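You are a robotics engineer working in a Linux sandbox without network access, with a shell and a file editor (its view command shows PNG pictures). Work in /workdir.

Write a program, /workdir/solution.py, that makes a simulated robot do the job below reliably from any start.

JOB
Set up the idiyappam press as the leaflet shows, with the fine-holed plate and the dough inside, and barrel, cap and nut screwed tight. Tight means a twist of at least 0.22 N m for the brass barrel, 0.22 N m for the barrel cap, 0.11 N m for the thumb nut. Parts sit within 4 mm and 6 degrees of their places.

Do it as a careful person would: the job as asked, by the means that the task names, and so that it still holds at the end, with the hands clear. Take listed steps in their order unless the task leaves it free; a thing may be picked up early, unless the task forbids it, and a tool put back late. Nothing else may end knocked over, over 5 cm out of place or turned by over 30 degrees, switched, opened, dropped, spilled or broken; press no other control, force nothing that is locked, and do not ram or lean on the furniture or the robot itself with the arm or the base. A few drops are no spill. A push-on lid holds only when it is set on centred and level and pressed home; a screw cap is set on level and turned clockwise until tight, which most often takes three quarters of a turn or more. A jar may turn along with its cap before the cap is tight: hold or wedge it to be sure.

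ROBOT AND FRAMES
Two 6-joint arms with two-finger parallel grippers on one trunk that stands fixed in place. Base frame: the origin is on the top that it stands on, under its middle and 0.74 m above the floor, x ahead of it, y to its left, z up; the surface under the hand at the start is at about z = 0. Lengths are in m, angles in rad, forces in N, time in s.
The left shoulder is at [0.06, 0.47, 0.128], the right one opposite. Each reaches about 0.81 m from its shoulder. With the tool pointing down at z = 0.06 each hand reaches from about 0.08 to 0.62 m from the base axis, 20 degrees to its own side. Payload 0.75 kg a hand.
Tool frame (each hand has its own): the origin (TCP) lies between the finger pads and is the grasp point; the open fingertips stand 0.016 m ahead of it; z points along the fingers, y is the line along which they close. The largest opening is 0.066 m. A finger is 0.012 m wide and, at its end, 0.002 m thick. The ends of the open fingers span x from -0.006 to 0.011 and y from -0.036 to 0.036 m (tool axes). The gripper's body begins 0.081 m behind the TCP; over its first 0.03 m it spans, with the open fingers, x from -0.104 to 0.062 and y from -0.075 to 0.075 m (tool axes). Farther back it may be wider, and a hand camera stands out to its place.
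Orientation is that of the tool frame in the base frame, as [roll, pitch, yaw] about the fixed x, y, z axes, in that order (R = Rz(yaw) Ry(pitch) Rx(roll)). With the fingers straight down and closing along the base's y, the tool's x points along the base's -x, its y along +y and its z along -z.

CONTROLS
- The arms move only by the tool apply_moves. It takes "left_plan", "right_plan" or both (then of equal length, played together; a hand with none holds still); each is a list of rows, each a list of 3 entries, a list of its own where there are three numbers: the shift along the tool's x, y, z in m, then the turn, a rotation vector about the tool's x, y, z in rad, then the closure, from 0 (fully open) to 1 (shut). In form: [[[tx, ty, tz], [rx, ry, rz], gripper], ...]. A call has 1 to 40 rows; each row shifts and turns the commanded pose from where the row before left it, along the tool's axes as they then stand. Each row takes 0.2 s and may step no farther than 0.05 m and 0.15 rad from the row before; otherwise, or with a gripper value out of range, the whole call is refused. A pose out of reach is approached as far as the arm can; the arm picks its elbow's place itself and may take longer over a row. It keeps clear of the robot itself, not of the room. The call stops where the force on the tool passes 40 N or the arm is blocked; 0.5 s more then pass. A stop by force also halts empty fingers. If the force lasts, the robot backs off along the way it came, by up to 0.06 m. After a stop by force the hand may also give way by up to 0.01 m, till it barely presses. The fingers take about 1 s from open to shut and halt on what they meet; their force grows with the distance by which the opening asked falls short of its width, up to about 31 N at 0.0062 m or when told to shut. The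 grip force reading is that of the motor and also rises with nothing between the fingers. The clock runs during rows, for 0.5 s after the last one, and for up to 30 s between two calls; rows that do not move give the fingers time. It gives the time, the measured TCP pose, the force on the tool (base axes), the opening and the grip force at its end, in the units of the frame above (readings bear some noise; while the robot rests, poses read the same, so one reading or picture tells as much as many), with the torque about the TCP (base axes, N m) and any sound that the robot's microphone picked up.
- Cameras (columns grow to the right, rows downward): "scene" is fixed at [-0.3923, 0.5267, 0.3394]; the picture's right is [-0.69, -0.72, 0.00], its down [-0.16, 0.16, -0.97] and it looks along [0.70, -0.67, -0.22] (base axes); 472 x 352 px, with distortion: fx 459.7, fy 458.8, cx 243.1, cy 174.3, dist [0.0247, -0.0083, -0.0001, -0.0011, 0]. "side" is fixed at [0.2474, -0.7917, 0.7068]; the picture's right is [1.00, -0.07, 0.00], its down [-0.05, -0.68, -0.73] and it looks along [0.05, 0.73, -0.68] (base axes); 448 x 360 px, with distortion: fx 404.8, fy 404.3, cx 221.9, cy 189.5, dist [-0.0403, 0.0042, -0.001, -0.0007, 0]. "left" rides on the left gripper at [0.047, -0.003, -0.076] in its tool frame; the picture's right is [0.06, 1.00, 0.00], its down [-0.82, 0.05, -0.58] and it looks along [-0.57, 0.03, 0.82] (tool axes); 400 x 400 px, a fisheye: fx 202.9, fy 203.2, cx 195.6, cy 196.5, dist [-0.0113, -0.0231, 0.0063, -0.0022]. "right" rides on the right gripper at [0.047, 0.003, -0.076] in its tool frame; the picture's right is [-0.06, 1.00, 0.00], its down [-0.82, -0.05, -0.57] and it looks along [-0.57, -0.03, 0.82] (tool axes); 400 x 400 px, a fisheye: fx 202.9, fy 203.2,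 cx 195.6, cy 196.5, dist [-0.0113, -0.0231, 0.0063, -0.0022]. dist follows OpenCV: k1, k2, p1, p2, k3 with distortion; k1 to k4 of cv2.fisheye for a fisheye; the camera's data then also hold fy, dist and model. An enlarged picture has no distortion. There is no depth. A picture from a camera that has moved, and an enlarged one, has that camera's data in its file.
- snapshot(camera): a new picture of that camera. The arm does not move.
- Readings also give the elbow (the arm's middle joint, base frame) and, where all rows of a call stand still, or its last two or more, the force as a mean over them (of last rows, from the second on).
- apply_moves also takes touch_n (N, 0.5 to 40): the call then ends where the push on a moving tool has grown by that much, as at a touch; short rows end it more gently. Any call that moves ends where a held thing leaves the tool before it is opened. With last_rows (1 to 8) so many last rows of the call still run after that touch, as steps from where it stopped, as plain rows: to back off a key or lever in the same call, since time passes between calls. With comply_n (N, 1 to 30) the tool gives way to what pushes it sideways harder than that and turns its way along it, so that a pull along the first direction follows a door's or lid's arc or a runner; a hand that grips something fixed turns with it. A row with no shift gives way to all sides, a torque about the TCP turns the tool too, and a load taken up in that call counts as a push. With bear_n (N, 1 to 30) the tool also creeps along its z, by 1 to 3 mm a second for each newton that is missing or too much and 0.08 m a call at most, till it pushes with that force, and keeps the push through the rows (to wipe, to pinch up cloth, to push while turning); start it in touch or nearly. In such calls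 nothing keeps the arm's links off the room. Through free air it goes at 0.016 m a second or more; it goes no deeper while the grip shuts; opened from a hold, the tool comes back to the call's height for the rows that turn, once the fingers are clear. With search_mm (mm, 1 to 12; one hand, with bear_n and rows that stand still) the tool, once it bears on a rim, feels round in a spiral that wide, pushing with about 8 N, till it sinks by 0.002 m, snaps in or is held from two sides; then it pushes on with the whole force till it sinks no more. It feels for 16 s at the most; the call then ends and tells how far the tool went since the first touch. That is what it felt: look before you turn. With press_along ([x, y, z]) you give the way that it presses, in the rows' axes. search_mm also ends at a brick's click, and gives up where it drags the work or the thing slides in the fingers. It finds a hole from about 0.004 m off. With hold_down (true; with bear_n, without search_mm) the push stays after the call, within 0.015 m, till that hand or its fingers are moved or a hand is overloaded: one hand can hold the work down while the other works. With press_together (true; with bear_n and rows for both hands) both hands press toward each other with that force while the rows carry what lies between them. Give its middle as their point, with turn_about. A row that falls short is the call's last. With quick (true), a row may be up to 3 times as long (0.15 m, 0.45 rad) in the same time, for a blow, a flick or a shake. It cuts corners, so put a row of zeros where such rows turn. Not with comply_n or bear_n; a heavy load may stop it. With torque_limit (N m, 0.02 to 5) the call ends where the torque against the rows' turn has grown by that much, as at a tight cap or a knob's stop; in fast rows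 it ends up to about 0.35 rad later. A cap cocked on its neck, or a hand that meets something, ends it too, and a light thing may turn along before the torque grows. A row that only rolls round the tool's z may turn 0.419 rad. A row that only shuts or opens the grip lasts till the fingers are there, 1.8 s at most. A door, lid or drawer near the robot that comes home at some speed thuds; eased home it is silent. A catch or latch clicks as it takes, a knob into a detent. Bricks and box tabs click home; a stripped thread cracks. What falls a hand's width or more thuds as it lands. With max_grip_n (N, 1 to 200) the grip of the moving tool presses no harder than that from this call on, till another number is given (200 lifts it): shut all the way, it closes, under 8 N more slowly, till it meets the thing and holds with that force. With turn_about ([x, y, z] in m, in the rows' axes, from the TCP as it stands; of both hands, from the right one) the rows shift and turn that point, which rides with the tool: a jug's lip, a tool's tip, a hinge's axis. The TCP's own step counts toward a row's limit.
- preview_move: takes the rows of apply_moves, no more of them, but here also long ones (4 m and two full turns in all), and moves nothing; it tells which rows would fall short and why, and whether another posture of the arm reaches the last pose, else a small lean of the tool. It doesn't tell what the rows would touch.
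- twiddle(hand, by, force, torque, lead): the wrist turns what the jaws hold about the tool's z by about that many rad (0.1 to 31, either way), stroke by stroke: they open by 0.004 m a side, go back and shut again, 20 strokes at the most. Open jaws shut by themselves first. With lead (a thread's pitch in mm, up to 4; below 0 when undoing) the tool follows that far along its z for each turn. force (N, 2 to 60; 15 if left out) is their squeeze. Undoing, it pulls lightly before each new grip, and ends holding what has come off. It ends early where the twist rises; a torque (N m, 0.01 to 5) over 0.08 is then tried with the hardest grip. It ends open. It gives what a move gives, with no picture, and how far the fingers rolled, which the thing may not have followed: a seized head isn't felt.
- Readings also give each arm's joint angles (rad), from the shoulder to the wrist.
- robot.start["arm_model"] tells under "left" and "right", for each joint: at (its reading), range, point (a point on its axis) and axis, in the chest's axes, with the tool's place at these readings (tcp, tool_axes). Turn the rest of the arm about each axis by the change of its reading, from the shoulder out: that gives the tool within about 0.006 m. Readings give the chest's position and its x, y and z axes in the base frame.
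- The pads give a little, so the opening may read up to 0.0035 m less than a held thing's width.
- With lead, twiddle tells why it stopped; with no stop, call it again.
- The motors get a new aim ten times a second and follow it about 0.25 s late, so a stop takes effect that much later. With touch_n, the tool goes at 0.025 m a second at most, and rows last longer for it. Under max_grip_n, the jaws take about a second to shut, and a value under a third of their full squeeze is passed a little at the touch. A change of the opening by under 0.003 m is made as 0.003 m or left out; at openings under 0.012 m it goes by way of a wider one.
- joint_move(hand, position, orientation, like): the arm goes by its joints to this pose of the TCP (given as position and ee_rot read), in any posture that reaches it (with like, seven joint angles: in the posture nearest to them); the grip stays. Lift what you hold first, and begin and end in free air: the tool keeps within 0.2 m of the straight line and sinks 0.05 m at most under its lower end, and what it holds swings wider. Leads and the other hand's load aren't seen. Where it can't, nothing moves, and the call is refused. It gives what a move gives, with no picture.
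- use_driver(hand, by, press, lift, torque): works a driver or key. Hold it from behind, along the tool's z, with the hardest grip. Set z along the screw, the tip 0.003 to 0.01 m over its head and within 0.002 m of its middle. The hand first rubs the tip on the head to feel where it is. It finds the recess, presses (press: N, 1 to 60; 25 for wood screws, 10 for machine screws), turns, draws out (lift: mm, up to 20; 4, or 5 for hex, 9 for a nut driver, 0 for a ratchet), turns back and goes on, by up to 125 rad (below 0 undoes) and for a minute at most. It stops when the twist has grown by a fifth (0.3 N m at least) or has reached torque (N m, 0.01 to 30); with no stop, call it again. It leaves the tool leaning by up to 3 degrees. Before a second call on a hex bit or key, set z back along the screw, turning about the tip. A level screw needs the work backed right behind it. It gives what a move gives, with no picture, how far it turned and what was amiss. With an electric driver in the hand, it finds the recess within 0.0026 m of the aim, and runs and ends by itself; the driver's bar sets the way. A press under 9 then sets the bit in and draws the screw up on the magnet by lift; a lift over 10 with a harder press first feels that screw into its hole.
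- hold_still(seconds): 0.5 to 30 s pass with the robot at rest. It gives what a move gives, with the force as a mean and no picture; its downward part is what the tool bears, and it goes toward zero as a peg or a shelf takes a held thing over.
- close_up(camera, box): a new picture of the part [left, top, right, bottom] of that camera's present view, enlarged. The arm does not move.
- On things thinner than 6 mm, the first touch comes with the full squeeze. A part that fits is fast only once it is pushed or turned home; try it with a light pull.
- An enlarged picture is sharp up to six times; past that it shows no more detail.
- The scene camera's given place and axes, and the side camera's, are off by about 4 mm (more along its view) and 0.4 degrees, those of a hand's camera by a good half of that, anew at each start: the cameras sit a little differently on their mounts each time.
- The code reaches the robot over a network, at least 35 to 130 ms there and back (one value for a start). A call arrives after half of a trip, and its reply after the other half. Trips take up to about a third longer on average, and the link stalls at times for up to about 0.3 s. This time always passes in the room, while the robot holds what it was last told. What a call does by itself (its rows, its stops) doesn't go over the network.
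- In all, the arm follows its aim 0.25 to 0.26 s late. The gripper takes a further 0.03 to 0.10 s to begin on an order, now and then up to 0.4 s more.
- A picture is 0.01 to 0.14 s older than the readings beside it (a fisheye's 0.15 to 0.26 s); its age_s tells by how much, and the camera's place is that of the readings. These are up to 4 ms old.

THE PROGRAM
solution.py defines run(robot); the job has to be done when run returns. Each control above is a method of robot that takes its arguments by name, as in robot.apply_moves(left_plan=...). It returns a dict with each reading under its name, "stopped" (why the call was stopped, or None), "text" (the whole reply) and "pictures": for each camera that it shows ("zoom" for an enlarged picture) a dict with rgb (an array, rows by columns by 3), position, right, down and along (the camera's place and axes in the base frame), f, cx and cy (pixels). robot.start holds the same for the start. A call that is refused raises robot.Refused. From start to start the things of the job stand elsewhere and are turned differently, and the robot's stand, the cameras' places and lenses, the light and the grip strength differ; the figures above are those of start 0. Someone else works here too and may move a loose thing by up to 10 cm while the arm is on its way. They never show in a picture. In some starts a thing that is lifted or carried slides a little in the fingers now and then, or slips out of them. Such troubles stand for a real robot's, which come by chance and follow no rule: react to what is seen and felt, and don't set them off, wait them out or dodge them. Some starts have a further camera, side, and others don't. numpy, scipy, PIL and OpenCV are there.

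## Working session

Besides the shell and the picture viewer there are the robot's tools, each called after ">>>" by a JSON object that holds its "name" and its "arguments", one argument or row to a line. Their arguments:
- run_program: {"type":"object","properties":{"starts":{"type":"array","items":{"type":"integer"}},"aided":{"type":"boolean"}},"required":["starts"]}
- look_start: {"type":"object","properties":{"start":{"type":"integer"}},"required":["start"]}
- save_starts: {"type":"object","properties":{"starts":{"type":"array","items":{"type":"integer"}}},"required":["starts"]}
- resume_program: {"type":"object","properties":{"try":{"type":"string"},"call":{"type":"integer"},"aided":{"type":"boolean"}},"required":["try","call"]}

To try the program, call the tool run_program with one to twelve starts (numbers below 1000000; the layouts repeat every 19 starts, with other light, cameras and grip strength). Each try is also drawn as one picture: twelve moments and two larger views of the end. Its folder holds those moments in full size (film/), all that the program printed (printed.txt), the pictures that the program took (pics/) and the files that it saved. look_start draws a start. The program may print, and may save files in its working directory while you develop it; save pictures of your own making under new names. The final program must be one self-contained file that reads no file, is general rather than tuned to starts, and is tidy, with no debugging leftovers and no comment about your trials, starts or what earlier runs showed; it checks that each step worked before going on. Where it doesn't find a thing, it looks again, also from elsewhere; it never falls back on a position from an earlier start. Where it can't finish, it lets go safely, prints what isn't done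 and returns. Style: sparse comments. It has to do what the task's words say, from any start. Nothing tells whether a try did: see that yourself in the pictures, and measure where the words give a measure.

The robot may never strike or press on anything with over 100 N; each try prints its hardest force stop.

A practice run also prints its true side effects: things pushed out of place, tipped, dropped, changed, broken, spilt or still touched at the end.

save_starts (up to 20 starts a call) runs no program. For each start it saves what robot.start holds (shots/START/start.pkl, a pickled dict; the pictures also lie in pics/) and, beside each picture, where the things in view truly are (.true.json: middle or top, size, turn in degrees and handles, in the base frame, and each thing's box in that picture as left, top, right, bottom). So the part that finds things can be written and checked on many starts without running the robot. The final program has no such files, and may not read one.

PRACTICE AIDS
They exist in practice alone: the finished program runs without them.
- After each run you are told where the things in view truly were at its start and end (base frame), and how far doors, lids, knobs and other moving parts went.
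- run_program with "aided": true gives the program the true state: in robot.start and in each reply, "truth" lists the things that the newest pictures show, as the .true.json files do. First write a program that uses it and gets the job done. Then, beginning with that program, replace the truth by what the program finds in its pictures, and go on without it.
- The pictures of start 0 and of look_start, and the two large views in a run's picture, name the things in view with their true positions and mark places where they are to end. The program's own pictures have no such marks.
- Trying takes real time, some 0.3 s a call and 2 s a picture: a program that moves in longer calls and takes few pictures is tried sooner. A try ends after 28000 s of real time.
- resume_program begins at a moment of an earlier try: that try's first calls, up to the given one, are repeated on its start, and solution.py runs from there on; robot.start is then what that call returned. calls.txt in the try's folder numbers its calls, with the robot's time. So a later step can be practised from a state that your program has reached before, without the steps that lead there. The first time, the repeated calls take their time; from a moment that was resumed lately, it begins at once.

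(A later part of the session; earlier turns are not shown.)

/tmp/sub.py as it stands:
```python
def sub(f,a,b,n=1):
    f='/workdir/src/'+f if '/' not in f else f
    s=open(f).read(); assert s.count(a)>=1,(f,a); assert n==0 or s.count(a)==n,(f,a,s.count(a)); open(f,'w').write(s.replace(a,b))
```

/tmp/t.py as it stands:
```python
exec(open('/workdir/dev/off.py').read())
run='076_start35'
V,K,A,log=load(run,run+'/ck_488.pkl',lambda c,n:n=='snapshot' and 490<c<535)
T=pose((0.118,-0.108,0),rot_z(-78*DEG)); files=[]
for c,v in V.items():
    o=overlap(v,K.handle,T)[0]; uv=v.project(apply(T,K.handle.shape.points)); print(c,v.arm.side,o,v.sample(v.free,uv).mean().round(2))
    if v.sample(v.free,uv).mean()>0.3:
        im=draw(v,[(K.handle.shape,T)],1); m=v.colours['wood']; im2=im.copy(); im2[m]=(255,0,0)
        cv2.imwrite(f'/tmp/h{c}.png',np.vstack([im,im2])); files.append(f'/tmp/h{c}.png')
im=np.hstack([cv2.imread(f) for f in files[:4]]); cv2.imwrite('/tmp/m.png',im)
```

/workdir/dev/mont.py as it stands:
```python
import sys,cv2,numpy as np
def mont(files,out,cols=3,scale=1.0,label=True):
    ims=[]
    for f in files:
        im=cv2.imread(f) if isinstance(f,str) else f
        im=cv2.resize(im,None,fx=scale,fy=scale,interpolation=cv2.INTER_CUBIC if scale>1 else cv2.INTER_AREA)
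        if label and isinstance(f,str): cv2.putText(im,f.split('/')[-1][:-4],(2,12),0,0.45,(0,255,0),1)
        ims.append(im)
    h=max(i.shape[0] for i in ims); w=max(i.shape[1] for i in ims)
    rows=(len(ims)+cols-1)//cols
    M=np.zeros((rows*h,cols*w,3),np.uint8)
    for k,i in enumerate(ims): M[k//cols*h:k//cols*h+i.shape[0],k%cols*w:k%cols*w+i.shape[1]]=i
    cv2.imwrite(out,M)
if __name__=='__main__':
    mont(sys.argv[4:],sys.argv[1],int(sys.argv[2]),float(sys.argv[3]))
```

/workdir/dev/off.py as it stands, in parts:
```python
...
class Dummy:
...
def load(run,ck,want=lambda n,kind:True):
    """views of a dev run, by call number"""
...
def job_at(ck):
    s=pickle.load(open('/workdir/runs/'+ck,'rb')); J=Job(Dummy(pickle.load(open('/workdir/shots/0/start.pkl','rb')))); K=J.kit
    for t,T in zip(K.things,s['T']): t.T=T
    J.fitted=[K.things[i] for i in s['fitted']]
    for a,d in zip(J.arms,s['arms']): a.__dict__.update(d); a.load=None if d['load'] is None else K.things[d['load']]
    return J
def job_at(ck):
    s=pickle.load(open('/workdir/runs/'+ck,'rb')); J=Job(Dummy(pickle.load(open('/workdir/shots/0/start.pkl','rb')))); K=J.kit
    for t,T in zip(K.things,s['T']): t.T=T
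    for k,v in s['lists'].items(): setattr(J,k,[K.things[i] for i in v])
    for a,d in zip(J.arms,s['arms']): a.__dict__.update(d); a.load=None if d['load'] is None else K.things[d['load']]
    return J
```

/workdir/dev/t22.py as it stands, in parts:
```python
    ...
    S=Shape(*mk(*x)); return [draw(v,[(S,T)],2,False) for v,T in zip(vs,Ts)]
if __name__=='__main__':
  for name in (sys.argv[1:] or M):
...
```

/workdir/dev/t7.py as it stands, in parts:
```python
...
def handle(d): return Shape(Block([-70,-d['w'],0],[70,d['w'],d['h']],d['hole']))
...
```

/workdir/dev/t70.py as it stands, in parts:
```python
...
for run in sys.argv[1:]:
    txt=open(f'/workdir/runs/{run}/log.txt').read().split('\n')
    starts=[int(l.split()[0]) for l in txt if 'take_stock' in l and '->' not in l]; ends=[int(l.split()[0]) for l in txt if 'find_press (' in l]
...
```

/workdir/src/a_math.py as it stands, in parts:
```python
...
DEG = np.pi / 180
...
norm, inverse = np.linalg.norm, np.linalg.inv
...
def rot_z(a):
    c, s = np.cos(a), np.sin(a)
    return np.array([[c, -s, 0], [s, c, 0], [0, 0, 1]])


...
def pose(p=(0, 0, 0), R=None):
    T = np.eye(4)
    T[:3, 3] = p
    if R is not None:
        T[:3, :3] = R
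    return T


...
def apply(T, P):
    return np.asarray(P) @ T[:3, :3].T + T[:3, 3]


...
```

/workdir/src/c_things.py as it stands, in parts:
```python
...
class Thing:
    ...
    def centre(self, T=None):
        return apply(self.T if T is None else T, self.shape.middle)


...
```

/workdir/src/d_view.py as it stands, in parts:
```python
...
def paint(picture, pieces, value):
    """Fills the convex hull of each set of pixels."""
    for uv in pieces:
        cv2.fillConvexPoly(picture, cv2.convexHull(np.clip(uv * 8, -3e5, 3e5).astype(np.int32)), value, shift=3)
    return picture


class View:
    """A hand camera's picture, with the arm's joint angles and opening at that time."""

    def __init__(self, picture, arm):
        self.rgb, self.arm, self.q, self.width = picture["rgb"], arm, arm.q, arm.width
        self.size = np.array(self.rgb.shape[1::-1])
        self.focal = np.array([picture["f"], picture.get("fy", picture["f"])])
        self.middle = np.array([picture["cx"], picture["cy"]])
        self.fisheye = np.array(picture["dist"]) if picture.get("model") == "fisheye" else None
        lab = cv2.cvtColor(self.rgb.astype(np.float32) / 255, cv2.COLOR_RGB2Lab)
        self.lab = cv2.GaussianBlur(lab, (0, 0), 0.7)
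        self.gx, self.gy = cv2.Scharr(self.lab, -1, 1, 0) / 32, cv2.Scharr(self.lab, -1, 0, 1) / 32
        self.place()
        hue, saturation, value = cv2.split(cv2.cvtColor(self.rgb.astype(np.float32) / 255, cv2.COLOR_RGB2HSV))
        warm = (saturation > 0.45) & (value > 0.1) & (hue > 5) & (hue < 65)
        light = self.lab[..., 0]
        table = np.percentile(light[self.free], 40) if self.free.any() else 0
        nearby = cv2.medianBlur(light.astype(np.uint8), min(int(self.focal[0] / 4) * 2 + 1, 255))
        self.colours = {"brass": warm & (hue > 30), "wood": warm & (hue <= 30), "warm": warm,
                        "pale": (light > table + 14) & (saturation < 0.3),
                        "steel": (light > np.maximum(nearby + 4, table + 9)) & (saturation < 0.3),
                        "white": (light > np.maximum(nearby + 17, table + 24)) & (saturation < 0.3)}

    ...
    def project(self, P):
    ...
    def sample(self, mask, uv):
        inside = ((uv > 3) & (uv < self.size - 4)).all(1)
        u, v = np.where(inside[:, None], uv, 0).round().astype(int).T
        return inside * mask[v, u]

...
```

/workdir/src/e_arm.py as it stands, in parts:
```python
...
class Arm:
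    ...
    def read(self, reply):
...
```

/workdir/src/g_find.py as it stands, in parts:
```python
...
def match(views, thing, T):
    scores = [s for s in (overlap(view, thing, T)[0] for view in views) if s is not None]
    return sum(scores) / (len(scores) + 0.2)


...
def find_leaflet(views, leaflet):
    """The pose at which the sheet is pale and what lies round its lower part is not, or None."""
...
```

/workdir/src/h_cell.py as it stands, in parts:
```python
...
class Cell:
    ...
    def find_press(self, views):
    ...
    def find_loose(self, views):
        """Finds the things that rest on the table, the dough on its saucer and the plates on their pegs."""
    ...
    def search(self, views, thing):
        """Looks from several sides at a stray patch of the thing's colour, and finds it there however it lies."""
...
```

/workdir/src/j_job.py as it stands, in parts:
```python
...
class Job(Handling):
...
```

```bash
cd /workdir; python3 /tmp/t.py; python3 dev/lg.py 076_start35 2>&1 | cut -c1-200 | tail -30
```

```text
494 left None 0.0
496 left None 0.0
498 left 0.07891891891891892 0.89
500 left 0.2019607843137255 1.0
503 right None 0.0
505 right None 0.02
507 right 0.0536779324055666 1.0
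509 right 0.029940119760479042 0.84
512 left 0.6317204301075269 0.99
514 left None 0.0
516 left None 0.0
518 left None 0.0
521 left None 0.43
524 right 0.3046052631578947 1.0
526 right None 0.0
528 right None 0.0
530 right 0.10458911419423693 0.88
533 right 0.07751937984496124 0.73
# 076_start35
h1 h61 missing:0] 
 85 fine: l15 !@115<stopped in row 5 (left hand): the held thing left the tool; the commanded pose is now the measured one> X@115<the left arm was stopped on its way> RECOVER@115 h0 h61 missing:0] 
 169 fine: l15 
 199 barr: l60 W@227(2.5>-2.9 at 70) 5.2 5.2 5.2 0.3T 0.1T 
 301 doug: l30 W@324(3.1>-1.2 at 149) 
 339 plun: r0 
 375 cap:: r0 5.2 5.2 5.2 0.2T 0.1T 
 488 hand: X@488<the handle is not to be seen> RECOVER@488 missing:1] 
 536 hand: X@536<the handle is not to be seen> RECOVER@536 missing:1] 
 583 hand: X@583<the handle is not to be seen> RECOVER@583 missing:1] 
 630 hand: X@630<the handle is not to be seen> RECOVER@630 missing:1] 
 677 hand: X@677<the handle is not to be seen> | end  677 1362 
```

View /tmp/m.png

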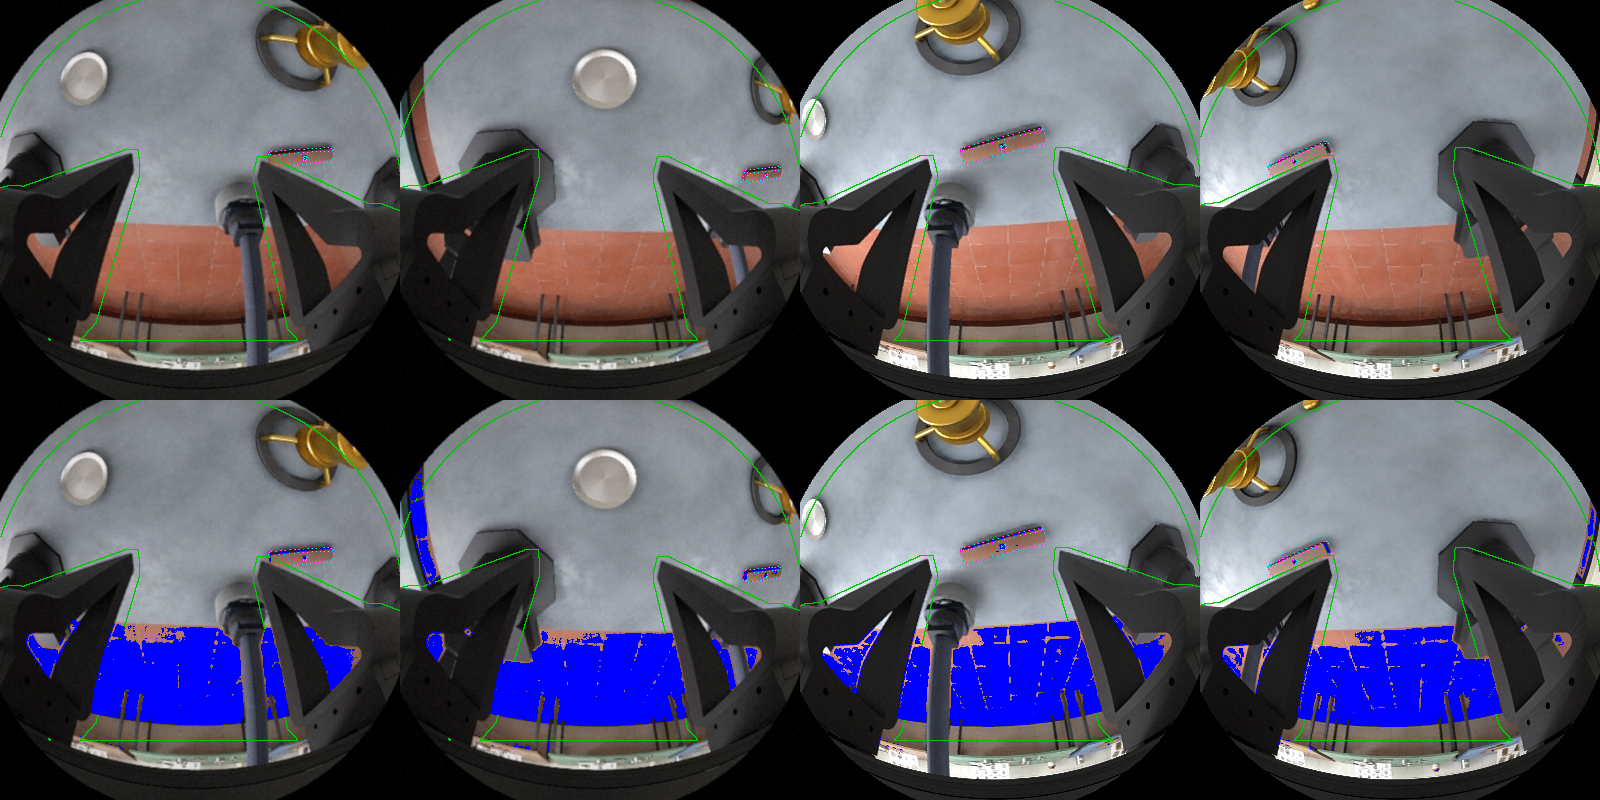

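```bash
cd /workdir; cat > /tmp/t3.py <<'E'
exec(open('/workdir/dev/off.py').read())
run='076_start35'
for f in sorted(glob.glob(f'/workdir/runs/{run}/ck_*.pkl'),key=lambda f:int(f.split('_')[-1][:-4])):
    J=job_at(f.split('runs/')[1]); print(f.split('/')[-1], None if J.kit.handle.T is None else J.kit.handle.T[:3,3]*1000)
V,K,A,log=load(run,run+'/ck_488.pkl',lambda c,n:n=='snapshot' and (490<c<535 or c<60))
T=pose((0.118,-0.108,0),rot_z(-78*DEG))
P=np.array([(x,y,0.0158) for x in np.r_[np.linspace(-0.06,-0.012,8),np.linspace(0.012,0.06,8)] for y in (-0.004,0,0.004)])
for c,v in V.items():
    hsv=cv2.cvtColor(v.rgb.astype(np.float32)/255,cv2.COLOR_RGB2HSV)
    uv=v.project(apply(T,P)); ok=v.sample(v.free,uv)>0
    if ok.mean()>0.6:
        u,w=uv[ok].round().astype(int).T; print(c,np.percentile(hsv[w,u],[10,50,90],axis=0).T.round(2).tolist(), np.median(v.lab[w,u],0), 'table',np.median(v.lab[:200][v.free[:200]],0))
E
python3 /tmp/t3.py; cat dev/o_dev.py
```

```text
ck_0.pkl None
ck_81.pkl [-100.  140.    0.]
ck_85.pkl None
ck_115.pkl None
ck_165.pkl [-100.  140.    0.]
ck_169.pkl None
ck_199.pkl None
ck_233.pkl None
ck_301.pkl None
ck_339.pkl None
ck_375.pkl None
ck_427.pkl None
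ck_488.pkl None
ck_534.pkl [-100.  120.    0.]
ck_536.pkl None
ck_581.pkl [-100.  140.    0.]
ck_583.pkl None
ck_628.pkl [-100.  140.    0.]
ck_630.pkl None
ck_675.pkl [-100.  145.    0.]
ck_677.pkl None
12 [[15.98, 17.42, 19.16], [0.32, 0.35, 0.37], [0.5, 0.54, 0.59]] [47.28 11.48 12.64] table [55.19 -0.39 -3.85]
14 [[18.07, 19.63, 21.47], [0.37, 0.41, 0.45], [0.48, 0.53, 0.6]] [45.67 13.06 16.44] table [58.77 -0.46 -4.03]
22 [[18.35, 19.66, 20.95], [0.35, 0.39, 0.43], [0.52, 0.55, 0.62]] [47.08 12.63 16.11] table [61.54 -1.18 -5.43]
59 [[21.0, 22.32, 23.39], [0.51, 0.55, 0.58], [0.38, 0.42, 0.47]] [33.35 13.29 19.4 ] table [55.43 -0.58 -4.15]
498 [[15.45, 17.33, 18.83], [0.33, 0.34, 0.37], [0.51, 0.54, 0.59]] [47.1  11.77 12.86] table [56.03 -0.48 -4.02]
500 [[17.59, 19.29, 20.73], [0.37, 0.41, 0.44], [0.49, 0.53, 0.61]] [45.12 13.29 16.35] table [59.1  -0.55 -4.11]
507 [[18.0, 19.65, 21.09], [0.35, 0.39, 0.44], [0.55, 0.58, 0.67]] [49.41 13.38 17.01] table [65.06 -1.27 -5.84]
509 [[11.87, 13.33, 15.14], [0.2, 0.23, 0.24], [0.59, 0.65, 0.73]] [60.61  9.37  8.57] table [61.22 -1.24 -5.22]
512 [[20.79, 22.0, 23.47], [0.52, 0.54, 0.58], [0.36, 0.39, 0.45]] [31.48 12.66 18.6 ] table [53.56 -0.59 -4.1 ]
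524 [[19.68, 21.0, 21.82], [0.41, 0.45, 0.47], [0.49, 0.54, 0.6]] [43.94 13.4  18.63] table [61.5  -1.31 -5.44]
530 [[13.73, 16.36, 18.63], [0.25, 0.3, 0.32], [0.6, 0.65, 0.73]] [57.89 11.49 12.47] table [67.01 -1.35 -5.51]
533 [[0.0, 3.87, 353.93], [0.03, 0.07, 0.1], [0.82, 0.9, 1.0]] [87.54  5.03  2.09] table [64.25 -1.29 -5.05]
import pickle, os, time, traceback, glob
np.set_printoptions(suppress=True,linewidth=200,precision=2)
NM={'stand':'press stand','plate rest':'plate rest','barrel':'brass barrel','cap':'barrel cap','plunger':'brass plunger','nut':'thumb nut','handle':'cross handle','dough':'dough roll','fine-holed plate':'fine-holed plate','leaflet':'leaflet','saucer':'steel saucer'}
RESUME=None; RB=None; LOGF=None; DEPTH=[0]; JOB=None
class Log:
    def __init__(s,robot,n=0): s.r=robot; s.n=n; s.log=[]; s.start=robot.start; s.Refused=robot.Refused; s.truth={}; s.t=0; s._add('start',{},robot.start)
    def _add(s,n,k,r):
        d={a:b for a,b in r.items() if a!='pictures'}; d['pictures']={}; d['call']=s.n; s.t=r.get('time_s',s.t)
        for t in r.get('truth') or []: s.truth[t['name']]=t
        for c,p in r.get('pictures',{}).items():
            f=sorted((x for x in os.listdir('pics') if x.endswith('_'+c+'.png')),key=lambda x:int(x.split('_')[0]))
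            d['pictures'][c]=dict({a:b for a,b in p.items() if a!='rgb'},file=f[-1] if f else None); p['file']=f[-1] if f else None
        s.log.append((n,k,d))
        if r.get('stopped') or 'out of reach' in r.get('text','') or any(w in r.get('text','').lower() for w in('sound','heard')): say('!!',extra(r))
    def __getattr__(s,n):
        if n.startswith('__'): raise AttributeError(n)
        def f(**k):
            s.n+=1
            try: r=getattr(s.r,n)(**k)
            except s.Refused as e: say('REFUSED',n,e); raise
            s._add(n,k,r); return r
        return f
    def save(s): pickle.dump(s.log,open('log.pkl','wb'))
def say(*a):
    if LOGF: print(f'{RB.n:4d} {RB.t:4.0f} '+' '*DEPTH[0],*a,file=LOGF,flush=True)
def state(J):
    K=J.kit; ix=lambda t:None if t is None else K.things.index(t)
    return dict(T=[t.T for t in K.things],n=RB.n,calibrated=J.calibrated,lists={k:[ix(t) for t in getattr(J,k)] for k in('fitted','to_do','tight')},
        arms=[dict({k:v for k,v in a.__dict__.items() if k not in('robot','load','reply','mate')},load=ix(a.load),reply={k:v for k,v in a.reply.items() if k!='pictures'}) for a in J.arms])
def ckpt(J,name):
    pickle.dump(state(J),open(f'ck_{RB.n}.pkl','wb')); say(f'== {name}: ck_{RB.n}')
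def restore(cls,robot,path):
    s=pickle.load(open(path,'rb')); robot.n=s['n']; robot.start=dict(robot.start,**{k:v for a in s['arms'] for k,v in a['reply'].items() if k not in robot.start}); robot.start['pictures']={a['side']:a['lens'] for a in s['arms']}
    J=cls(robot); K=J.kit
    for t,T in zip(K.things,s['T']): t.T=T
    for k,v in s['lists'].items(): setattr(J,k,[K.things[i] for i in v])
    J.calibrated=s['calibrated']
    for a,d in zip(J.arms,s['arms']): a.__dict__.update(d); a.load=None if d['load'] is None else K.things[d['load']]
    return J
def errs(J,only=None):
    out=[]
    for t in J.kit.things:
        if only and t not in only: continue
        if t.T is None: out.append(t.name[:7]+' NONE'); continue
        if t.name in NM and NM[t.name] in RB.truth:
            W=RB.truth[NM[t.name]]; out.append(f'{t.name[:7]} {((t.centre()-W["centre"])*1e3).round().astype(int)}')
        else: out.append(f'{t.name[:7]} {(t.centre()*1e3).round().astype(int)}')
    return ' '.join(out)
def overlay(v,items,name=None,k=1):
    im=cv2.resize(v.rgb[:,:,::-1].copy(),None,fx=k,fy=k,interpolation=cv2.INTER_CUBIC)
    for i,(shape,T) in enumerate(items):
        X=v.visible_edges(shape,T,[h for j,h in enumerate(items) if j!=i])[0]
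        for u in v.project(apply(T,X)) if len(X) else []:
            u=np.round((u+0.5)*k-0.5).astype(int); im[u[1],u[0]]=(255,0,255); im[u[1],u[0]+1]=(255,255,0)
    if name: cv2.imwrite(name,im)
    return im
def rd(arm):
    r=arm.reply; s=arm.side; return f"F{np.array(r[s+'_ft_force'])} M{np.array(r[s+'_moment'])} w{arm.width*1e3:.1f} g{r[s+'_grip_force']} stop={r['stopped']}"
def tr(name):
    t=RB.truth.get(NM.get(name,name)); return '' if t is None else f"true {t['centre']} yaw {t['yaw']} tilt {t['tilt']}"
def extra(r):
    return ' | '.join(l for l in r['text'].split('\n') if not l.startswith(('left_','right_','chest','time_s')))[:400]
SC=np.array([1e3,1e3,1e3,57.3,57.3,57.3])
def brief(x):
    if isinstance(x,Arm): return x.side
    if isinstance(x,Thing): return x.name[:7]
    if isinstance(x,np.ndarray) and x.shape==(4,4): return f'{(x[:3,3]*1e3).round().astype(int)}L{lean(x)/DEG:.0f}'.replace('  ',' ')
    if isinstance(x,(float,np.floating)): return f'{x:.4f}'
    if isinstance(x,(tuple,list)): return '('+','.join(map(brief,x[:4]))+')'
    if isinstance(x,(dict,Room,View)): return '.'
    return str(x)
_best_fit=best_fit
def best_fit(views,shape,guess,*a,**k):
    f=_best_fit(views,shape,guess,*a,**k); t=next((t for t in JOB.kit.things if t.shape is shape),JOB.kit.dough if len(shape.solids)==1 else JOB.kit.stand); W=RB.truth.get(NM.get(t.name))
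    say(f'fit {t.name[:7]} q{f.quality:.2f} d',(gap(f.T,guess)*SC).round(1),'at',(f.T[:3,3]*1e3).round(1),f'L{lean(f.T)/DEG:.1f}','' if W is None else f'err {((t.centre(f.T)-W["centre"])*1e3).round(1)}')
    overlay(views[0],[(shape,f.T)],f'v{RB.n:04d}.jpg'); return f
def traced(owner,name,after=None,before=None):
    g=getattr(owner,name) if owner else globals()[name]
    def f(*a,**k):
        shown=a[1:] if owner and owner is not Arm else a
        if before: before(*a)
        say(name,*[brief(x) for x in shown]); DEPTH[0]+=1; t=time.process_time()
        try: r=g(*a,**k)
        except Trouble as e: say('x',e); raise
        finally: DEPTH[0]-=1
        t=time.process_time()-t
        if r is not None or after: say('->',name,'' if r is None else brief(r),after(*a) if after else '')
        return r
    if owner: setattr(owner,name,f)
    else: globals()[name]=f
for _n in('draw_out','put_down','set_aside','free_hands','pick','put_on','is_seated','turn_handle','look_round','screw','screw_against','place_stand','calibrate','find_press','find_on_press'):
    traced(Job,_n)
traced(Job,'recover',before=lambda J,p:ckpt(J,'recover'))
traced(Job,'take_stock',lambda J,p:errs(J))
traced(Job,'search',lambda J,v,t:errs(J,[t])+' '+brief(t.T)+' '+tr(t.name))
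traced(Job,'set_nut_on'); traced(Job,'line_up_handle',lambda J:f'sunk {J.sunk()*1e3:.1f} '+tr('plunger')); traced(Job,'handle_height',lambda J,a:f'nut {a.load.T[2,3]*1e3:.1f}')
_vfs=Job.view_from_sides
def vfs(J,thing,spot):
    n=RB.n; V=_vfs(J,thing,spot); say('spot',spot,'views',len(V)); ckpt(J,f'viewed from {n}'); return V
Job.view_from_sides=vfs
traced(Job,'mount',lambda J,p:tr(p.name),lambda J,p:ckpt(J,'mount '+p.name))
traced(Job,'tighten',lambda J,p:tr(p.name),lambda J,p:ckpt(J,'tighten '+p.name))
traced(Job,'close_on',lambda J,a,p:f'w{a.width*1e3:.1f}')
traced(Job,'stroke',lambda J,a,p,*_:tr(p.name)+f' z{a.tool[2,3]*1e3:.1f}')
traced(Job,'lower',lambda J,a,T,*_:f'left {(gap(a.load.T,T)*SC).round(1)}')
traced(None,'hole_count')
traced(Job,'insert',before=lambda J,a,p,T:say('entry',(gap(p.T,T)*SC).round(1)))
_trace=Arm.trace
def _tr(a,poses,**k):
    if len(poses)==len(SPIRAL) and a.load and k.get('rest')==1 and norm(poses[0][:3,3]-poses[-1][:3,3])<0.001:
        z=a.tool[2,3]; _trace(a,poses,**k); say(f'wiggle {(z-poses[-1][2,3])*1e3:.1f}>{(a.tool[2,3]-poses[-1][2,3])*1e3:.1f} at {a.load.T[2,3]*1e3:.0f}')
    else: _trace(a,poses,**k)
Arm.trace=_tr
_next_hop=next_hop
def next_hop(part,*a,**k):
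    r=_next_hop(part,*a,**k)
    if r is None: say('hop none'); return r
    arm,G,stop=r; say('hop',part.name[:7],arm.side,'tilt',round(np.arccos(np.clip(-G[2,2],-1,1))/DEG),None if stop is None else brief(stop[0])); return r
def go(J):
    J.work(); print('left to do:',[p.name for p in J.to_do],f'calls {RB.n} t {RB.t:.0f} cpu {time.process_time():.0f}')
def run(robot):
    global RB,LOGF,JOB
    RB=Log(robot); LOGF=open('log.txt','w')
    try:
        JOB=restore(Job,RB,RESUME) if RESUME else Job(RB)
        go(JOB)
    except Exception: print(traceback.format_exc()[-1200:])
    finally: RB.save()
def reread(J,n):
    RB.n=n
    for a in J.arms: a.read(RB.start); a.aim=None; a.closure=float(np.clip(1-a.width/OPENING,0,1))
def yaws(tag,*names):
    RB.snapshot(camera='scene'); print(tag,' '.join(f"{n} {RB.truth[NM[n]]['yaw']:.0f} z{RB.truth[NM[n]]['centre'][2]}" for n in names))
```

```bash
cd /workdir; ls -d runs/*/ck_0.pkl | awk -F/ '{print $2}' | tr '\n' ' '; echo; du -sh runs; df -h /workdir | tail -1; cat /tmp/kin.txt | cut -c1-250
```

```text
039_start0 042_start1 042_start18 042_start3 042_start5 044_start1 044_start10 044_start18 044_start3 044_start5 044_start8 048_start38 048_start40 048_start42 048_start44 048_start45 048_start47 048_start49 048_start50 048_start51 048_start52 048_start54 048_start55 055_start44 055_start45 055_start49 055_start50 055_start53 055_start56 055_start58 055_start60 055_start62 055_start65 055_start67 055_start72 069_start25 069_start27 069_start31 069_start33 069_start36 069_start39 069_start43 069_start48 069_start61 069_start68 069_start75 069_start91 076_start110 076_start21 076_start28 076_start32 076_start35 076_start41 076_start46 076_start57 076_start64 076_start69 076_start71 076_start80 
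4.6G	runs
/dev/vda        252G  6.2G   76G   8% /
0 moved 0 t540 n242 cpu8 fine: l15 v1.0 barr: l60 v1.0 doug: l30 v0.9 plun: r0 v1.0 cap: r0 v1.0 hand: r0 v1.0 nut: r0 v1.0 [plun 250 cam-1 sl-0.00 st0.0] turn-90 [hand 250 cam+1 sl-0.00 st0.0] turn9 handle -0
1 moved 0 t587 n263 cpu23 fine: l0 v1.0 barr: l60 v1.0 doug: l0 v1.0 plun: l0 v1.0 cap: r0>(0.22,-0.04,0) l0 v1.0 hand: r0>(0.37,0.00,0) l0 v1.0 nut: r30 v1.0 [plun 120 cam-1 sl-0.00 st0.1] turn90 [hand 120 cam+1 sl-0.00 st0.0] turn13 handle 0
2 moved 0 t540 n242 cpu8 fine: l15 v1.0 barr: r60 v1.0 doug: l30 v0.8 plun: r0 v1.0 cap: r0 v1.0 hand: r0 v1.0 nut: r0 v1.0 [plun 250 cam+1 sl0.08 st0.0] turn-90 [hand 250 cam+1 sl-0.00 st0.0] turn-3 handle -0
3 moved 16 t603 n273 cpu20 fine: l0 v1.0 barr: r45 v1.0 doug: l0 v1.0 plun: r30 v0.9 cap: r0>(0.34,0.00,0) l0 v1.0 hand: r0>(0.32,0.03,0) l0 v1.0 nut: r15 v1.0 [plun 130 cam-1 sl-0.00 st0.1] turn-80 [hand 120 cam+1 sl-0.00 st0.1] turn20 handle -0
4 moved 0 t573 n264 cpu20 fine: l0 v1.0 barr: l15 v0.8 doug: l0 v1.0 plun: r15 v1.0 cap: r15>(0.39,0.04,0) l0 v1.0 hand: r0>(0.37,0.00,0) l0 v0.8 nut: r30 v1.0 [plun 120 cam+1 sl0.08 st0.0] turn-90 [hand 120 cam+1 sl-0.00 st0.0] turn-11 handle 0
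5 moved 0 t595 n271 cpu21 fine: l0 v1.0 barr: l105>(0.22,0.14,97) l60 v1.0 doug: l15 v1.0 plun: r15 v1.0 cap: r15>(0.31,-0.02,0) l0 v1.0 hand: r0>(0.32,-0.01,0) l0 v1.0 nut: r15 v1.0 [plun 130 cam-1 sl-0.00 st0.1] turn-80 [hand 120 cam+1 sl-0.00 st0.
6 moved 0 t551 n242 cpu7 fine: l15 v1.0 barr: l60 v1.0 doug: l30 v0.8 plun: r0 v1.0 cap: r0 v1.0 hand: r0 v1.0 nut: r0 v1.0 [plun 240 cam-1 sl-0.00 st0.0] turn90 [hand 240 cam+1 sl-0.00 st0.0] turn-27 handle -0
7 moved 21 t583 n262 cpu18 fine: l15 v1.0 barr: l60 v1.0 doug: l15 v1.0 plun: r0 v1.0 cap: r15>(0.27,-0.19,0) r0 v1.0 hand: r0 v1.0 nut: r15 v1.0 [plun 230 cam-1 sl-0.00 st0.0] turn80 [hand 240 cam+1 sl-0.00 st0.0] turn-23 handle 0
```

```bash
cd /workdir; cat > /tmp/col.py <<'E'
exec(open('/workdir/dev/off.py').read())
import os,re
def first(run):
    txt=open(f'/workdir/runs/{run}/log.txt').read()
    m=re.search(r'== mount fine-holed plate: (ck_\d+)',txt)
    n=int(m.group(1)[3:])
    V,K,A,log=load(run,f'{run}/{m.group(1)}.pkl',lambda c,k:k=='snapshot' and c<n)
    if run=='076_start35': K.handle.T=pose((0.118,-0.108,0),rot_z(-78*DEG))
    return list(V.values()),K
RUNS=[f.split('/')[-2] for f in sorted(glob.glob('/workdir/runs/0[4-7]*/ck_0.pkl'))]
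if __name__=='__main__':
  D=[]
  for run in RUNS:
    try: V,K=first(run)
    except Exception as e: print(run,repr(e)[:60]); continue
    for v in V:
        rgb=v.rgb.astype(np.float32)/255; hsv=cv2.cvtColor(rgb,cv2.COLOR_RGB2HSV)
        grey=np.median(rgb[v.free&(hsv[...,1]<0.3)&(hsv[...,2]>0.2)],0)
        d=dict(run=run,side=v.arm.side,grey=grey)
        for t in (K.handle,K.rest,K.barrel,K.cap,K.nut,K.plunger,K.dish,K.saucer):
            T=t.T if t is not K.dish else K.saucer.T
            if T is None: continue
            m=paint(np.zeros(v.free.shape,np.uint8),[v.project(apply(T,P)) for P in t.patch.pieces],1)
            m=(cv2.erode(m,np.ones((3,3)))>0)&v.free
            if m.sum()>25 and v.sample(v.free,v.project(apply(T,t.patch.points))).mean()>0.7: d[t.name]=rgb[m]
        u=v.project(np.array([(x,y,0) for x in np.arange(0.05,0.45,0.02) for y in np.arange(-0.5,0.5,0.02)])); ok=v.sample(v.free,u)>0
        uu,ww=u[ok].round().astype(int).T; d['table']=rgb[ww,uu]
        D.append(d)
  pickle.dump(D,open('/tmp/col.pkl','wb'))
E
time python3 /tmp/col.py
cat > /tmp/col2.py <<'E'
import pickle,numpy as np,cv2
np.set_printoptions(suppress=True,linewidth=200,precision=2)
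D=pickle.load(open('/tmp/col.pkl','rb'))
def hsv(p): return cv2.cvtColor(p[None].astype(np.float32),cv2.COLOR_RGB2HSV)[0]
g=np.array([d['grey']/d['grey'].mean() for d in D]); print('grey',np.percentile(g,[0,5,50,95,100],axis=0).T)
for name in ('handle','plate rest','barrel','cap','nut','plunger','dough on its saucer','saucer','table'):
    for wb in (0,1):
        H=np.array([np.median(hsv(d[name]*(d['grey'].mean()/d['grey'] if wb else 1)),0) for d in D if name in d])
        print(name[:8],wb,len(H),'hue',np.percentile(H[:,0],[0,2,10,50,90,98,100]).round(),'sat',np.percentile(H[:,1],[0,2,10,50,90,98,100]))
E
python3 /tmp/col2.py
```

```text
grey [[0.87 0.96 1.01 1.06 1.11]
 [0.99 1.   1.02 1.04 1.06]
 [0.89 0.91 0.97 1.02 1.08]]
handle 0 227 hue [ 7. 20. 22. 25. 26. 27. 33.] sat [0.07 0.4  0.51 0.61 0.66 0.69 0.73]
handle 1 227 hue [16. 20. 21. 23. 24. 24. 24.] sat [0.16 0.43 0.51 0.59 0.63 0.65 0.68]
plate re 0 247 hue [23. 24. 25. 27. 30. 31. 35.] sat [0.55 0.61 0.66 0.69 0.73 0.74 0.75]
plate re 1 247 hue [23. 24. 25. 26. 27. 28. 29.] sat [0.51 0.63 0.65 0.68 0.7  0.71 0.72]
barrel 0 241 hue [34. 36. 38. 40. 43. 46. 53.] sat [0.53 0.55 0.62 0.74 0.79 0.81 0.83]
barrel 1 241 hue [36. 36. 38. 39. 40. 42. 43.] sat [0.51 0.54 0.61 0.72 0.78 0.79 0.81]
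cap 0 244 hue [34. 34. 37. 40. 45. 48. 50.] sat [0.5  0.59 0.65 0.75 0.81 0.82 0.83]
cap 1 244 hue [37. 37. 38. 38. 43. 46. 47.] sat [0.44 0.57 0.63 0.75 0.79 0.81 0.81]
nut 0 255 hue [36. 38. 38. 40. 42. 43. 52.] sat [0.5  0.61 0.64 0.71 0.76 0.77 0.78]
nut 1 255 hue [38. 38. 39. 39. 40. 40. 42.] sat [0.5  0.59 0.64 0.7  0.74 0.75 0.76]
plunger 0 232 hue [35. 36. 37. 40. 42. 44. 51.] sat [0.32 0.47 0.61 0.7  0.74 0.76 0.78]
plunger 1 232 hue [36. 37. 38. 39. 39. 41. 45.] sat [0.32 0.47 0.57 0.69 0.72 0.74 0.75]
dough on 0 192 hue [  0.   0.  35.  45.  73. 141. 188.] sat [0.   0.   0.02 0.09 0.14 0.18 0.22]
dough on 1 192 hue [  7.  10.  16.  30. 252. 330. 332.] sat [0.01 0.01 0.02 0.07 0.1  0.16 0.18]
saucer 0 217 hue [ 28.  30.  33.  41.  50.  69. 164.] sat [0.02 0.04 0.07 0.16 0.22 0.27 0.3 ]
saucer 1 217 hue [ 19.  24.  27.  32.  36. 199. 294.] sat [0.05 0.06 0.08 0.12 0.15 0.16 0.17]
table 0 554 hue [ 30.  30.  38.  69. 160. 210. 213.] sat [0.02 0.03 0.04 0.06 0.12 0.2  0.21]
table 1 554 hue [ 25.  42.  66. 159. 227. 282. 346.] sat [0.01 0.01 0.01 0.02 0.02 0.04 0.1 ]
real	0m23.449s
user	0m22.003s
sys	0m0.492s
```

```bash
cd /workdir; cp -r src /tmp/src_bak8; cat > /tmp/e.py <<'E'
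exec(open('/tmp/sub.py').read())
sub('d_view.py','''class View:
''','''def without_cast(rgb):
    """The picture with its greyish parts made grey."""
    greyish = rgb[(rgb.max(2) > 0.2) & (rgb.min(2) > 0.7 * rgb.max(2))]
    if greyish.size < 0.1 * rgb.size:
        return rgb
    grey = np.median(greyish, 0)
    return rgb * grey.mean() / grey


class View:
''')
sub('d_view.py','''        lab = cv2.cvtColor(self.rgb.astype(np.float32) / 255, cv2.COLOR_RGB2Lab)
        self.lab = cv2.GaussianBlur(lab, (0, 0), 0.7)
''','''        rgb = picture["rgb"].astype(np.float32) / 255
        self.lab = cv2.GaussianBlur(cv2.cvtColor(rgb, cv2.COLOR_RGB2Lab), (0, 0), 0.7)
''')
sub('d_view.py','''cv2.cvtColor(self.rgb.astype(np.float32) / 255, cv2.COLOR_RGB2HSV))
        warm = (saturation > 0.45) & (value > 0.1) & (hue > 5) & (hue < 65)
''','''cv2.cvtColor(without_cast(rgb), cv2.COLOR_RGB2HSV))
        brass = (saturation > 0.42) & (value > 0.1) & (hue > 30) & (hue < 65)
        wood = (saturation > 0.28) & (value > 0.12) & (hue > 5) & (hue <= 30)
''')
sub('d_view.py','''{"brass": warm & (hue > 30), "wood": warm & (hue <= 30), "warm": warm,''','''{"brass": brass, "wood": wood, "warm": brass | wood,''')
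E
python3 /tmp/e.py
cat > /tmp/fl.py <<'E'
import sys
exec(open('/tmp/col.py').read().split("if __name__")[0])
for run in RUNS[int(sys.argv[1])::int(sys.argv[2])]:
    try: V,K0=first(run)
    except Exception as e: print(run,repr(e)[:60]); continue
    J=Job(Dummy(pickle.load(open('/workdir/shots/0/start.pkl','rb')))); K=J.kit
    K.leaflet.T=find_leaflet(V,K.leaflet); ok=J.find_press(V); 
    if ok: J.find_loose(V)
    out=[]
    for t,t0 in zip(K.things,K0.things):
        if t0.T is None: out.append(t.name[:6]+':was None'); continue
        if t.T is None: out.append(t.name[:6]+':NONE'); continue
        d=norm(t.centre()-t0.centre())*1e3
        if t in (K.plate,*K.spares): d=min(norm(t.centre()-s.centre()) for s in (K0.plate,*K0.spares) if s.T is not None)*1e3
        if d>5: out.append(f'{t.name[:6]}:{d:.0f}')
    print(run,len(V),' '.join(f'{t.name[:4]}{match(V,t,t.T):.2f}' for t in (K.handle,K.rest,K.barrel,K.cap,K.nut,K.plunger,K.plate) if t.T is not None),'|',*out,flush=True)
E
pkill -f kin.py; tail -n +9 /tmp/kin.txt | cut -c1-60; grep -c TROUBLE /tmp/kin.txt
(OMP_NUM_THREADS=1 python3 /tmp/fl.py 0 2 > /tmp/fl0.txt 2>&1 &) ; OMP_NUM_THREADS=1 timeout 560 python3 /tmp/fl.py 1 2 > /tmp/fl1.txt 2>&1; sleep 10; cat /tmp/fl0.txt /tmp/fl1.txt | sort
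```

```text
8 moved 28 t611 n280 cpu33 fine: l0 v1.0 barr: l105>(0.27,0.
9 moved 21 t603 n274 cpu22 fine: l0 v1.0 barr: r60 v1.0 doug
10 moved 0 t582 n256 cpu19 fine: l15 v1.0 barr: l120>(0.16,0
0
042_start1 18 hand0.80 plat0.87 barr0.74 cap0.86 nut0.75 plun0.75 fine0.86 | dough:was None saucer:was None
042_start18 18 hand0.81 plat0.86 barr0.67 cap0.79 nut0.76 plun0.57 fine0.81 | dough:was None saucer:was None
042_start3 8 hand0.81 plat0.84 barr0.80 cap0.80 nut0.70 plun0.63 fine0.84 |
042_start5 18 hand0.82 plat0.87 barr0.70 cap0.79 nut0.69 plun0.69 fine0.82 |
044_start1 8 hand0.77 plat0.85 barr0.71 cap0.87 nut0.75 plun0.71 fine0.81 |
044_start10 18 hand0.82 plat0.87 barr0.65 cap0.73 nut0.75 plun0.57 fine0.85 |
044_start18 8 hand0.82 plat0.85 barr0.74 cap0.79 nut0.75 plun0.62 fine0.72 |
044_start3 8 hand0.81 plat0.85 barr0.80 cap0.81 nut0.68 plun0.56 fine0.84 |
044_start5 8 hand0.79 plat0.84 barr0.71 cap0.80 nut0.70 plun0.72 fine0.79 |
044_start8 8 hand0.81 plat0.86 barr0.59 cap0.86 nut0.80 plun0.79 fine0.78 |
048_start38 8 hand0.86 plat0.85 barr0.79 cap0.86 nut0.70 plun0.78 fine0.84 |
048_start40 8 hand0.82 plat0.87 barr0.76 cap0.87 nut0.76 plun0.77 fine0.82 |
048_start42 8 hand0.84 plat0.83 barr0.71 cap0.86 nut0.68 plun0.59 fine0.81 |
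048_start44 8 hand0.83 plat0.86 barr0.75 cap0.86 nut0.71 plun0.64 fine0.85 |
048_start45 8 hand0.86 plat0.85 barr0.66 cap0.72 nut0.75 plun0.76 fine0.86 |
048_start47 8 hand0.85 plat0.86 barr0.74 cap0.87 nut0.77 plun0.74 fine0.83 |
048_start49 8 hand0.85 plat0.84 barr0.69 cap0.84 nut0.78 plun0.66 fine0.82 |
048_start50 8 hand0.85 plat0.85 barr0.81 cap0.84 nut0.72 plun0.74 fine0.84 |
048_start51 8 hand0.83 plat0.82 barr0.82 cap0.81 nut0.77 plun0.74 fine0.77 |
048_start52 18 hand0.85 plat0.86 barr0.68 cap0.86 nut0.73 plun0.77 fine0.84 | leafle:7
048_start54 8 hand0.77 plat0.88 barr0.78 cap0.85 nut0.79 plun0.74 fine0.80 |
048_start55 8 hand0.84 plat0.81 barr0.78 cap0.84 nut0.75 plun0.80 fine0.73 |
055_start44 8 hand0.82 plat0.86 barr0.75 cap0.85 nut0.73 plun0.60 fine0.86 |
055_start45 8 hand0.83 plat0.85 barr0.66 cap0.71 nut0.74 plun0.77 fine0.86 |
055_start49 8 hand0.85 plat0.84 barr0.67 cap0.83 nut0.79 plun0.67 fine0.80 |
055_start50 8 hand0.85 plat0.85 barr0.81 cap0.83 nut0.70 plun0.76 fine0.85 |
055_start53 8 hand0.83 plat0.84 barr0.78 cap0.78 nut0.56 plun0.74 fine0.85 |
055_start56 8 hand0.85 plat0.85 barr0.78 cap0.81 nut0.78 plun0.75 fine0.73 |
055_start58 8 hand0.78 plat0.85 barr0.62 cap0.86 nut0.75 plun0.73 fine0.81 |
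055_start60 8 hand0.85 plat0.84 barr0.81 cap0.82 nut0.76 plun0.72 fine0.81 |
055_start62 8 hand0.78 plat0.83 barr0.66 cap0.71 nut0.73 plun0.70 fine0.76 |
055_start65 8 hand0.83 plat0.87 barr0.66 cap0.86 nut0.76 plun0.81 fine0.79 |
055_start67 18 hand0.83 plat0.88 barr0.60 cap0.65 nut0.73 fine0.87 | plunge:NONE
055_start72 8 hand0.83 plat0.85 barr0.77 cap0.56 nut0.57 plun0.72 fine0.86 |
069_start25 8 hand0.81 plat0.85 barr0.73 cap0.84 nut0.77 plun0.69 fine0.85 | saucer:was None
069_start27 8 hand0.81 plat0.86 barr0.59 cap0.86 nut0.77 plun0.78 fine0.77 |
069_start31 8 hand0.84 plat0.85 barr0.82 cap0.84 nut0.69 plun0.75 fine0.85 |
069_start33 8 hand0.78 plat0.85 barr0.55 cap0.86 nut0.76 plun0.72 fine0.76 |
069_start36 8 hand0.84 plat0.80 barr0.77 cap0.83 nut0.72 plun0.78 fine0.76 |
069_start39 8 hand0.78 plat0.85 barr0.73 cap0.85 nut0.74 plun0.72 fine0.81 |
069_start43 8 hand0.79 plat0.85 barr0.72 cap0.80 nut0.74 plun0.75 fine0.77 |
069_start48 8 hand0.84 plat0.86 barr0.57 cap0.71 nut0.76 plun0.55 fine0.84 |
069_start61 8 hand0.84 plat0.83 barr0.66 cap0.86 nut0.75 plun0.71 fine0.83 |
069_start68 8 hand0.86 plat0.84 barr0.72 cap0.83 nut0.81 plun0.69 fine0.82 |
069_start75 8 hand0.84 plat0.84 barr0.70 cap0.85 nut0.74 plun0.70 fine0.72 |
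069_start91 8 hand0.81 plat0.85 barr0.78 cap0.73 nut0.59 plun0.72 fine0.87 |
076_start110 8 hand0.82 plat0.84 barr0.72 cap0.79 nut0.47 plun0.72 fine0.85 |
076_start21 8 hand0.84 plat0.87 barr0.79 cap0.87 nut0.69 plun0.75 fine0.80 |
076_start28 8 hand0.84 plat0.86 barr0.76 cap0.82 nut0.76 plun0.75 fine0.80 |
076_start32 8 hand0.84 plat0.83 barr0.82 cap0.84 nut0.79 plun0.72 fine0.77 |
076_start35 18 hand0.71 plat0.87 barr0.73 cap0.87 nut0.79 plun0.79 fine0.86 |
076_start41 8 hand0.80 plat0.84 barr0.81 cap0.79 nut0.70 plun0.52 fine0.84 |
076_start46 8 hand0.81 plat0.85 barr0.59 cap0.85 nut0.71 plun0.75 fine0.77 |
076_start57 8 hand0.84 plat0.86 barr0.78 cap0.86 nut0.70 plun0.78 fine0.81 |
076_start64 8 hand0.84 plat0.85 barr0.70 cap0.75 nut0.78 plun0.77 fine0.85 |
076_start69 18 hand0.87 plat0.86 barr0.73 cap0.87 nut0.72 plun0.74 fine0.85 |
076_start71 18 hand0.88 plat0.85 barr0.60 cap0.86 nut0.75 plun0.79 fine0.83 | leafle:6
076_start80 8 hand0.83 plat0.83 barr0.62 cap0.87 nut0.70 plun0.71 fine0.85 |
```

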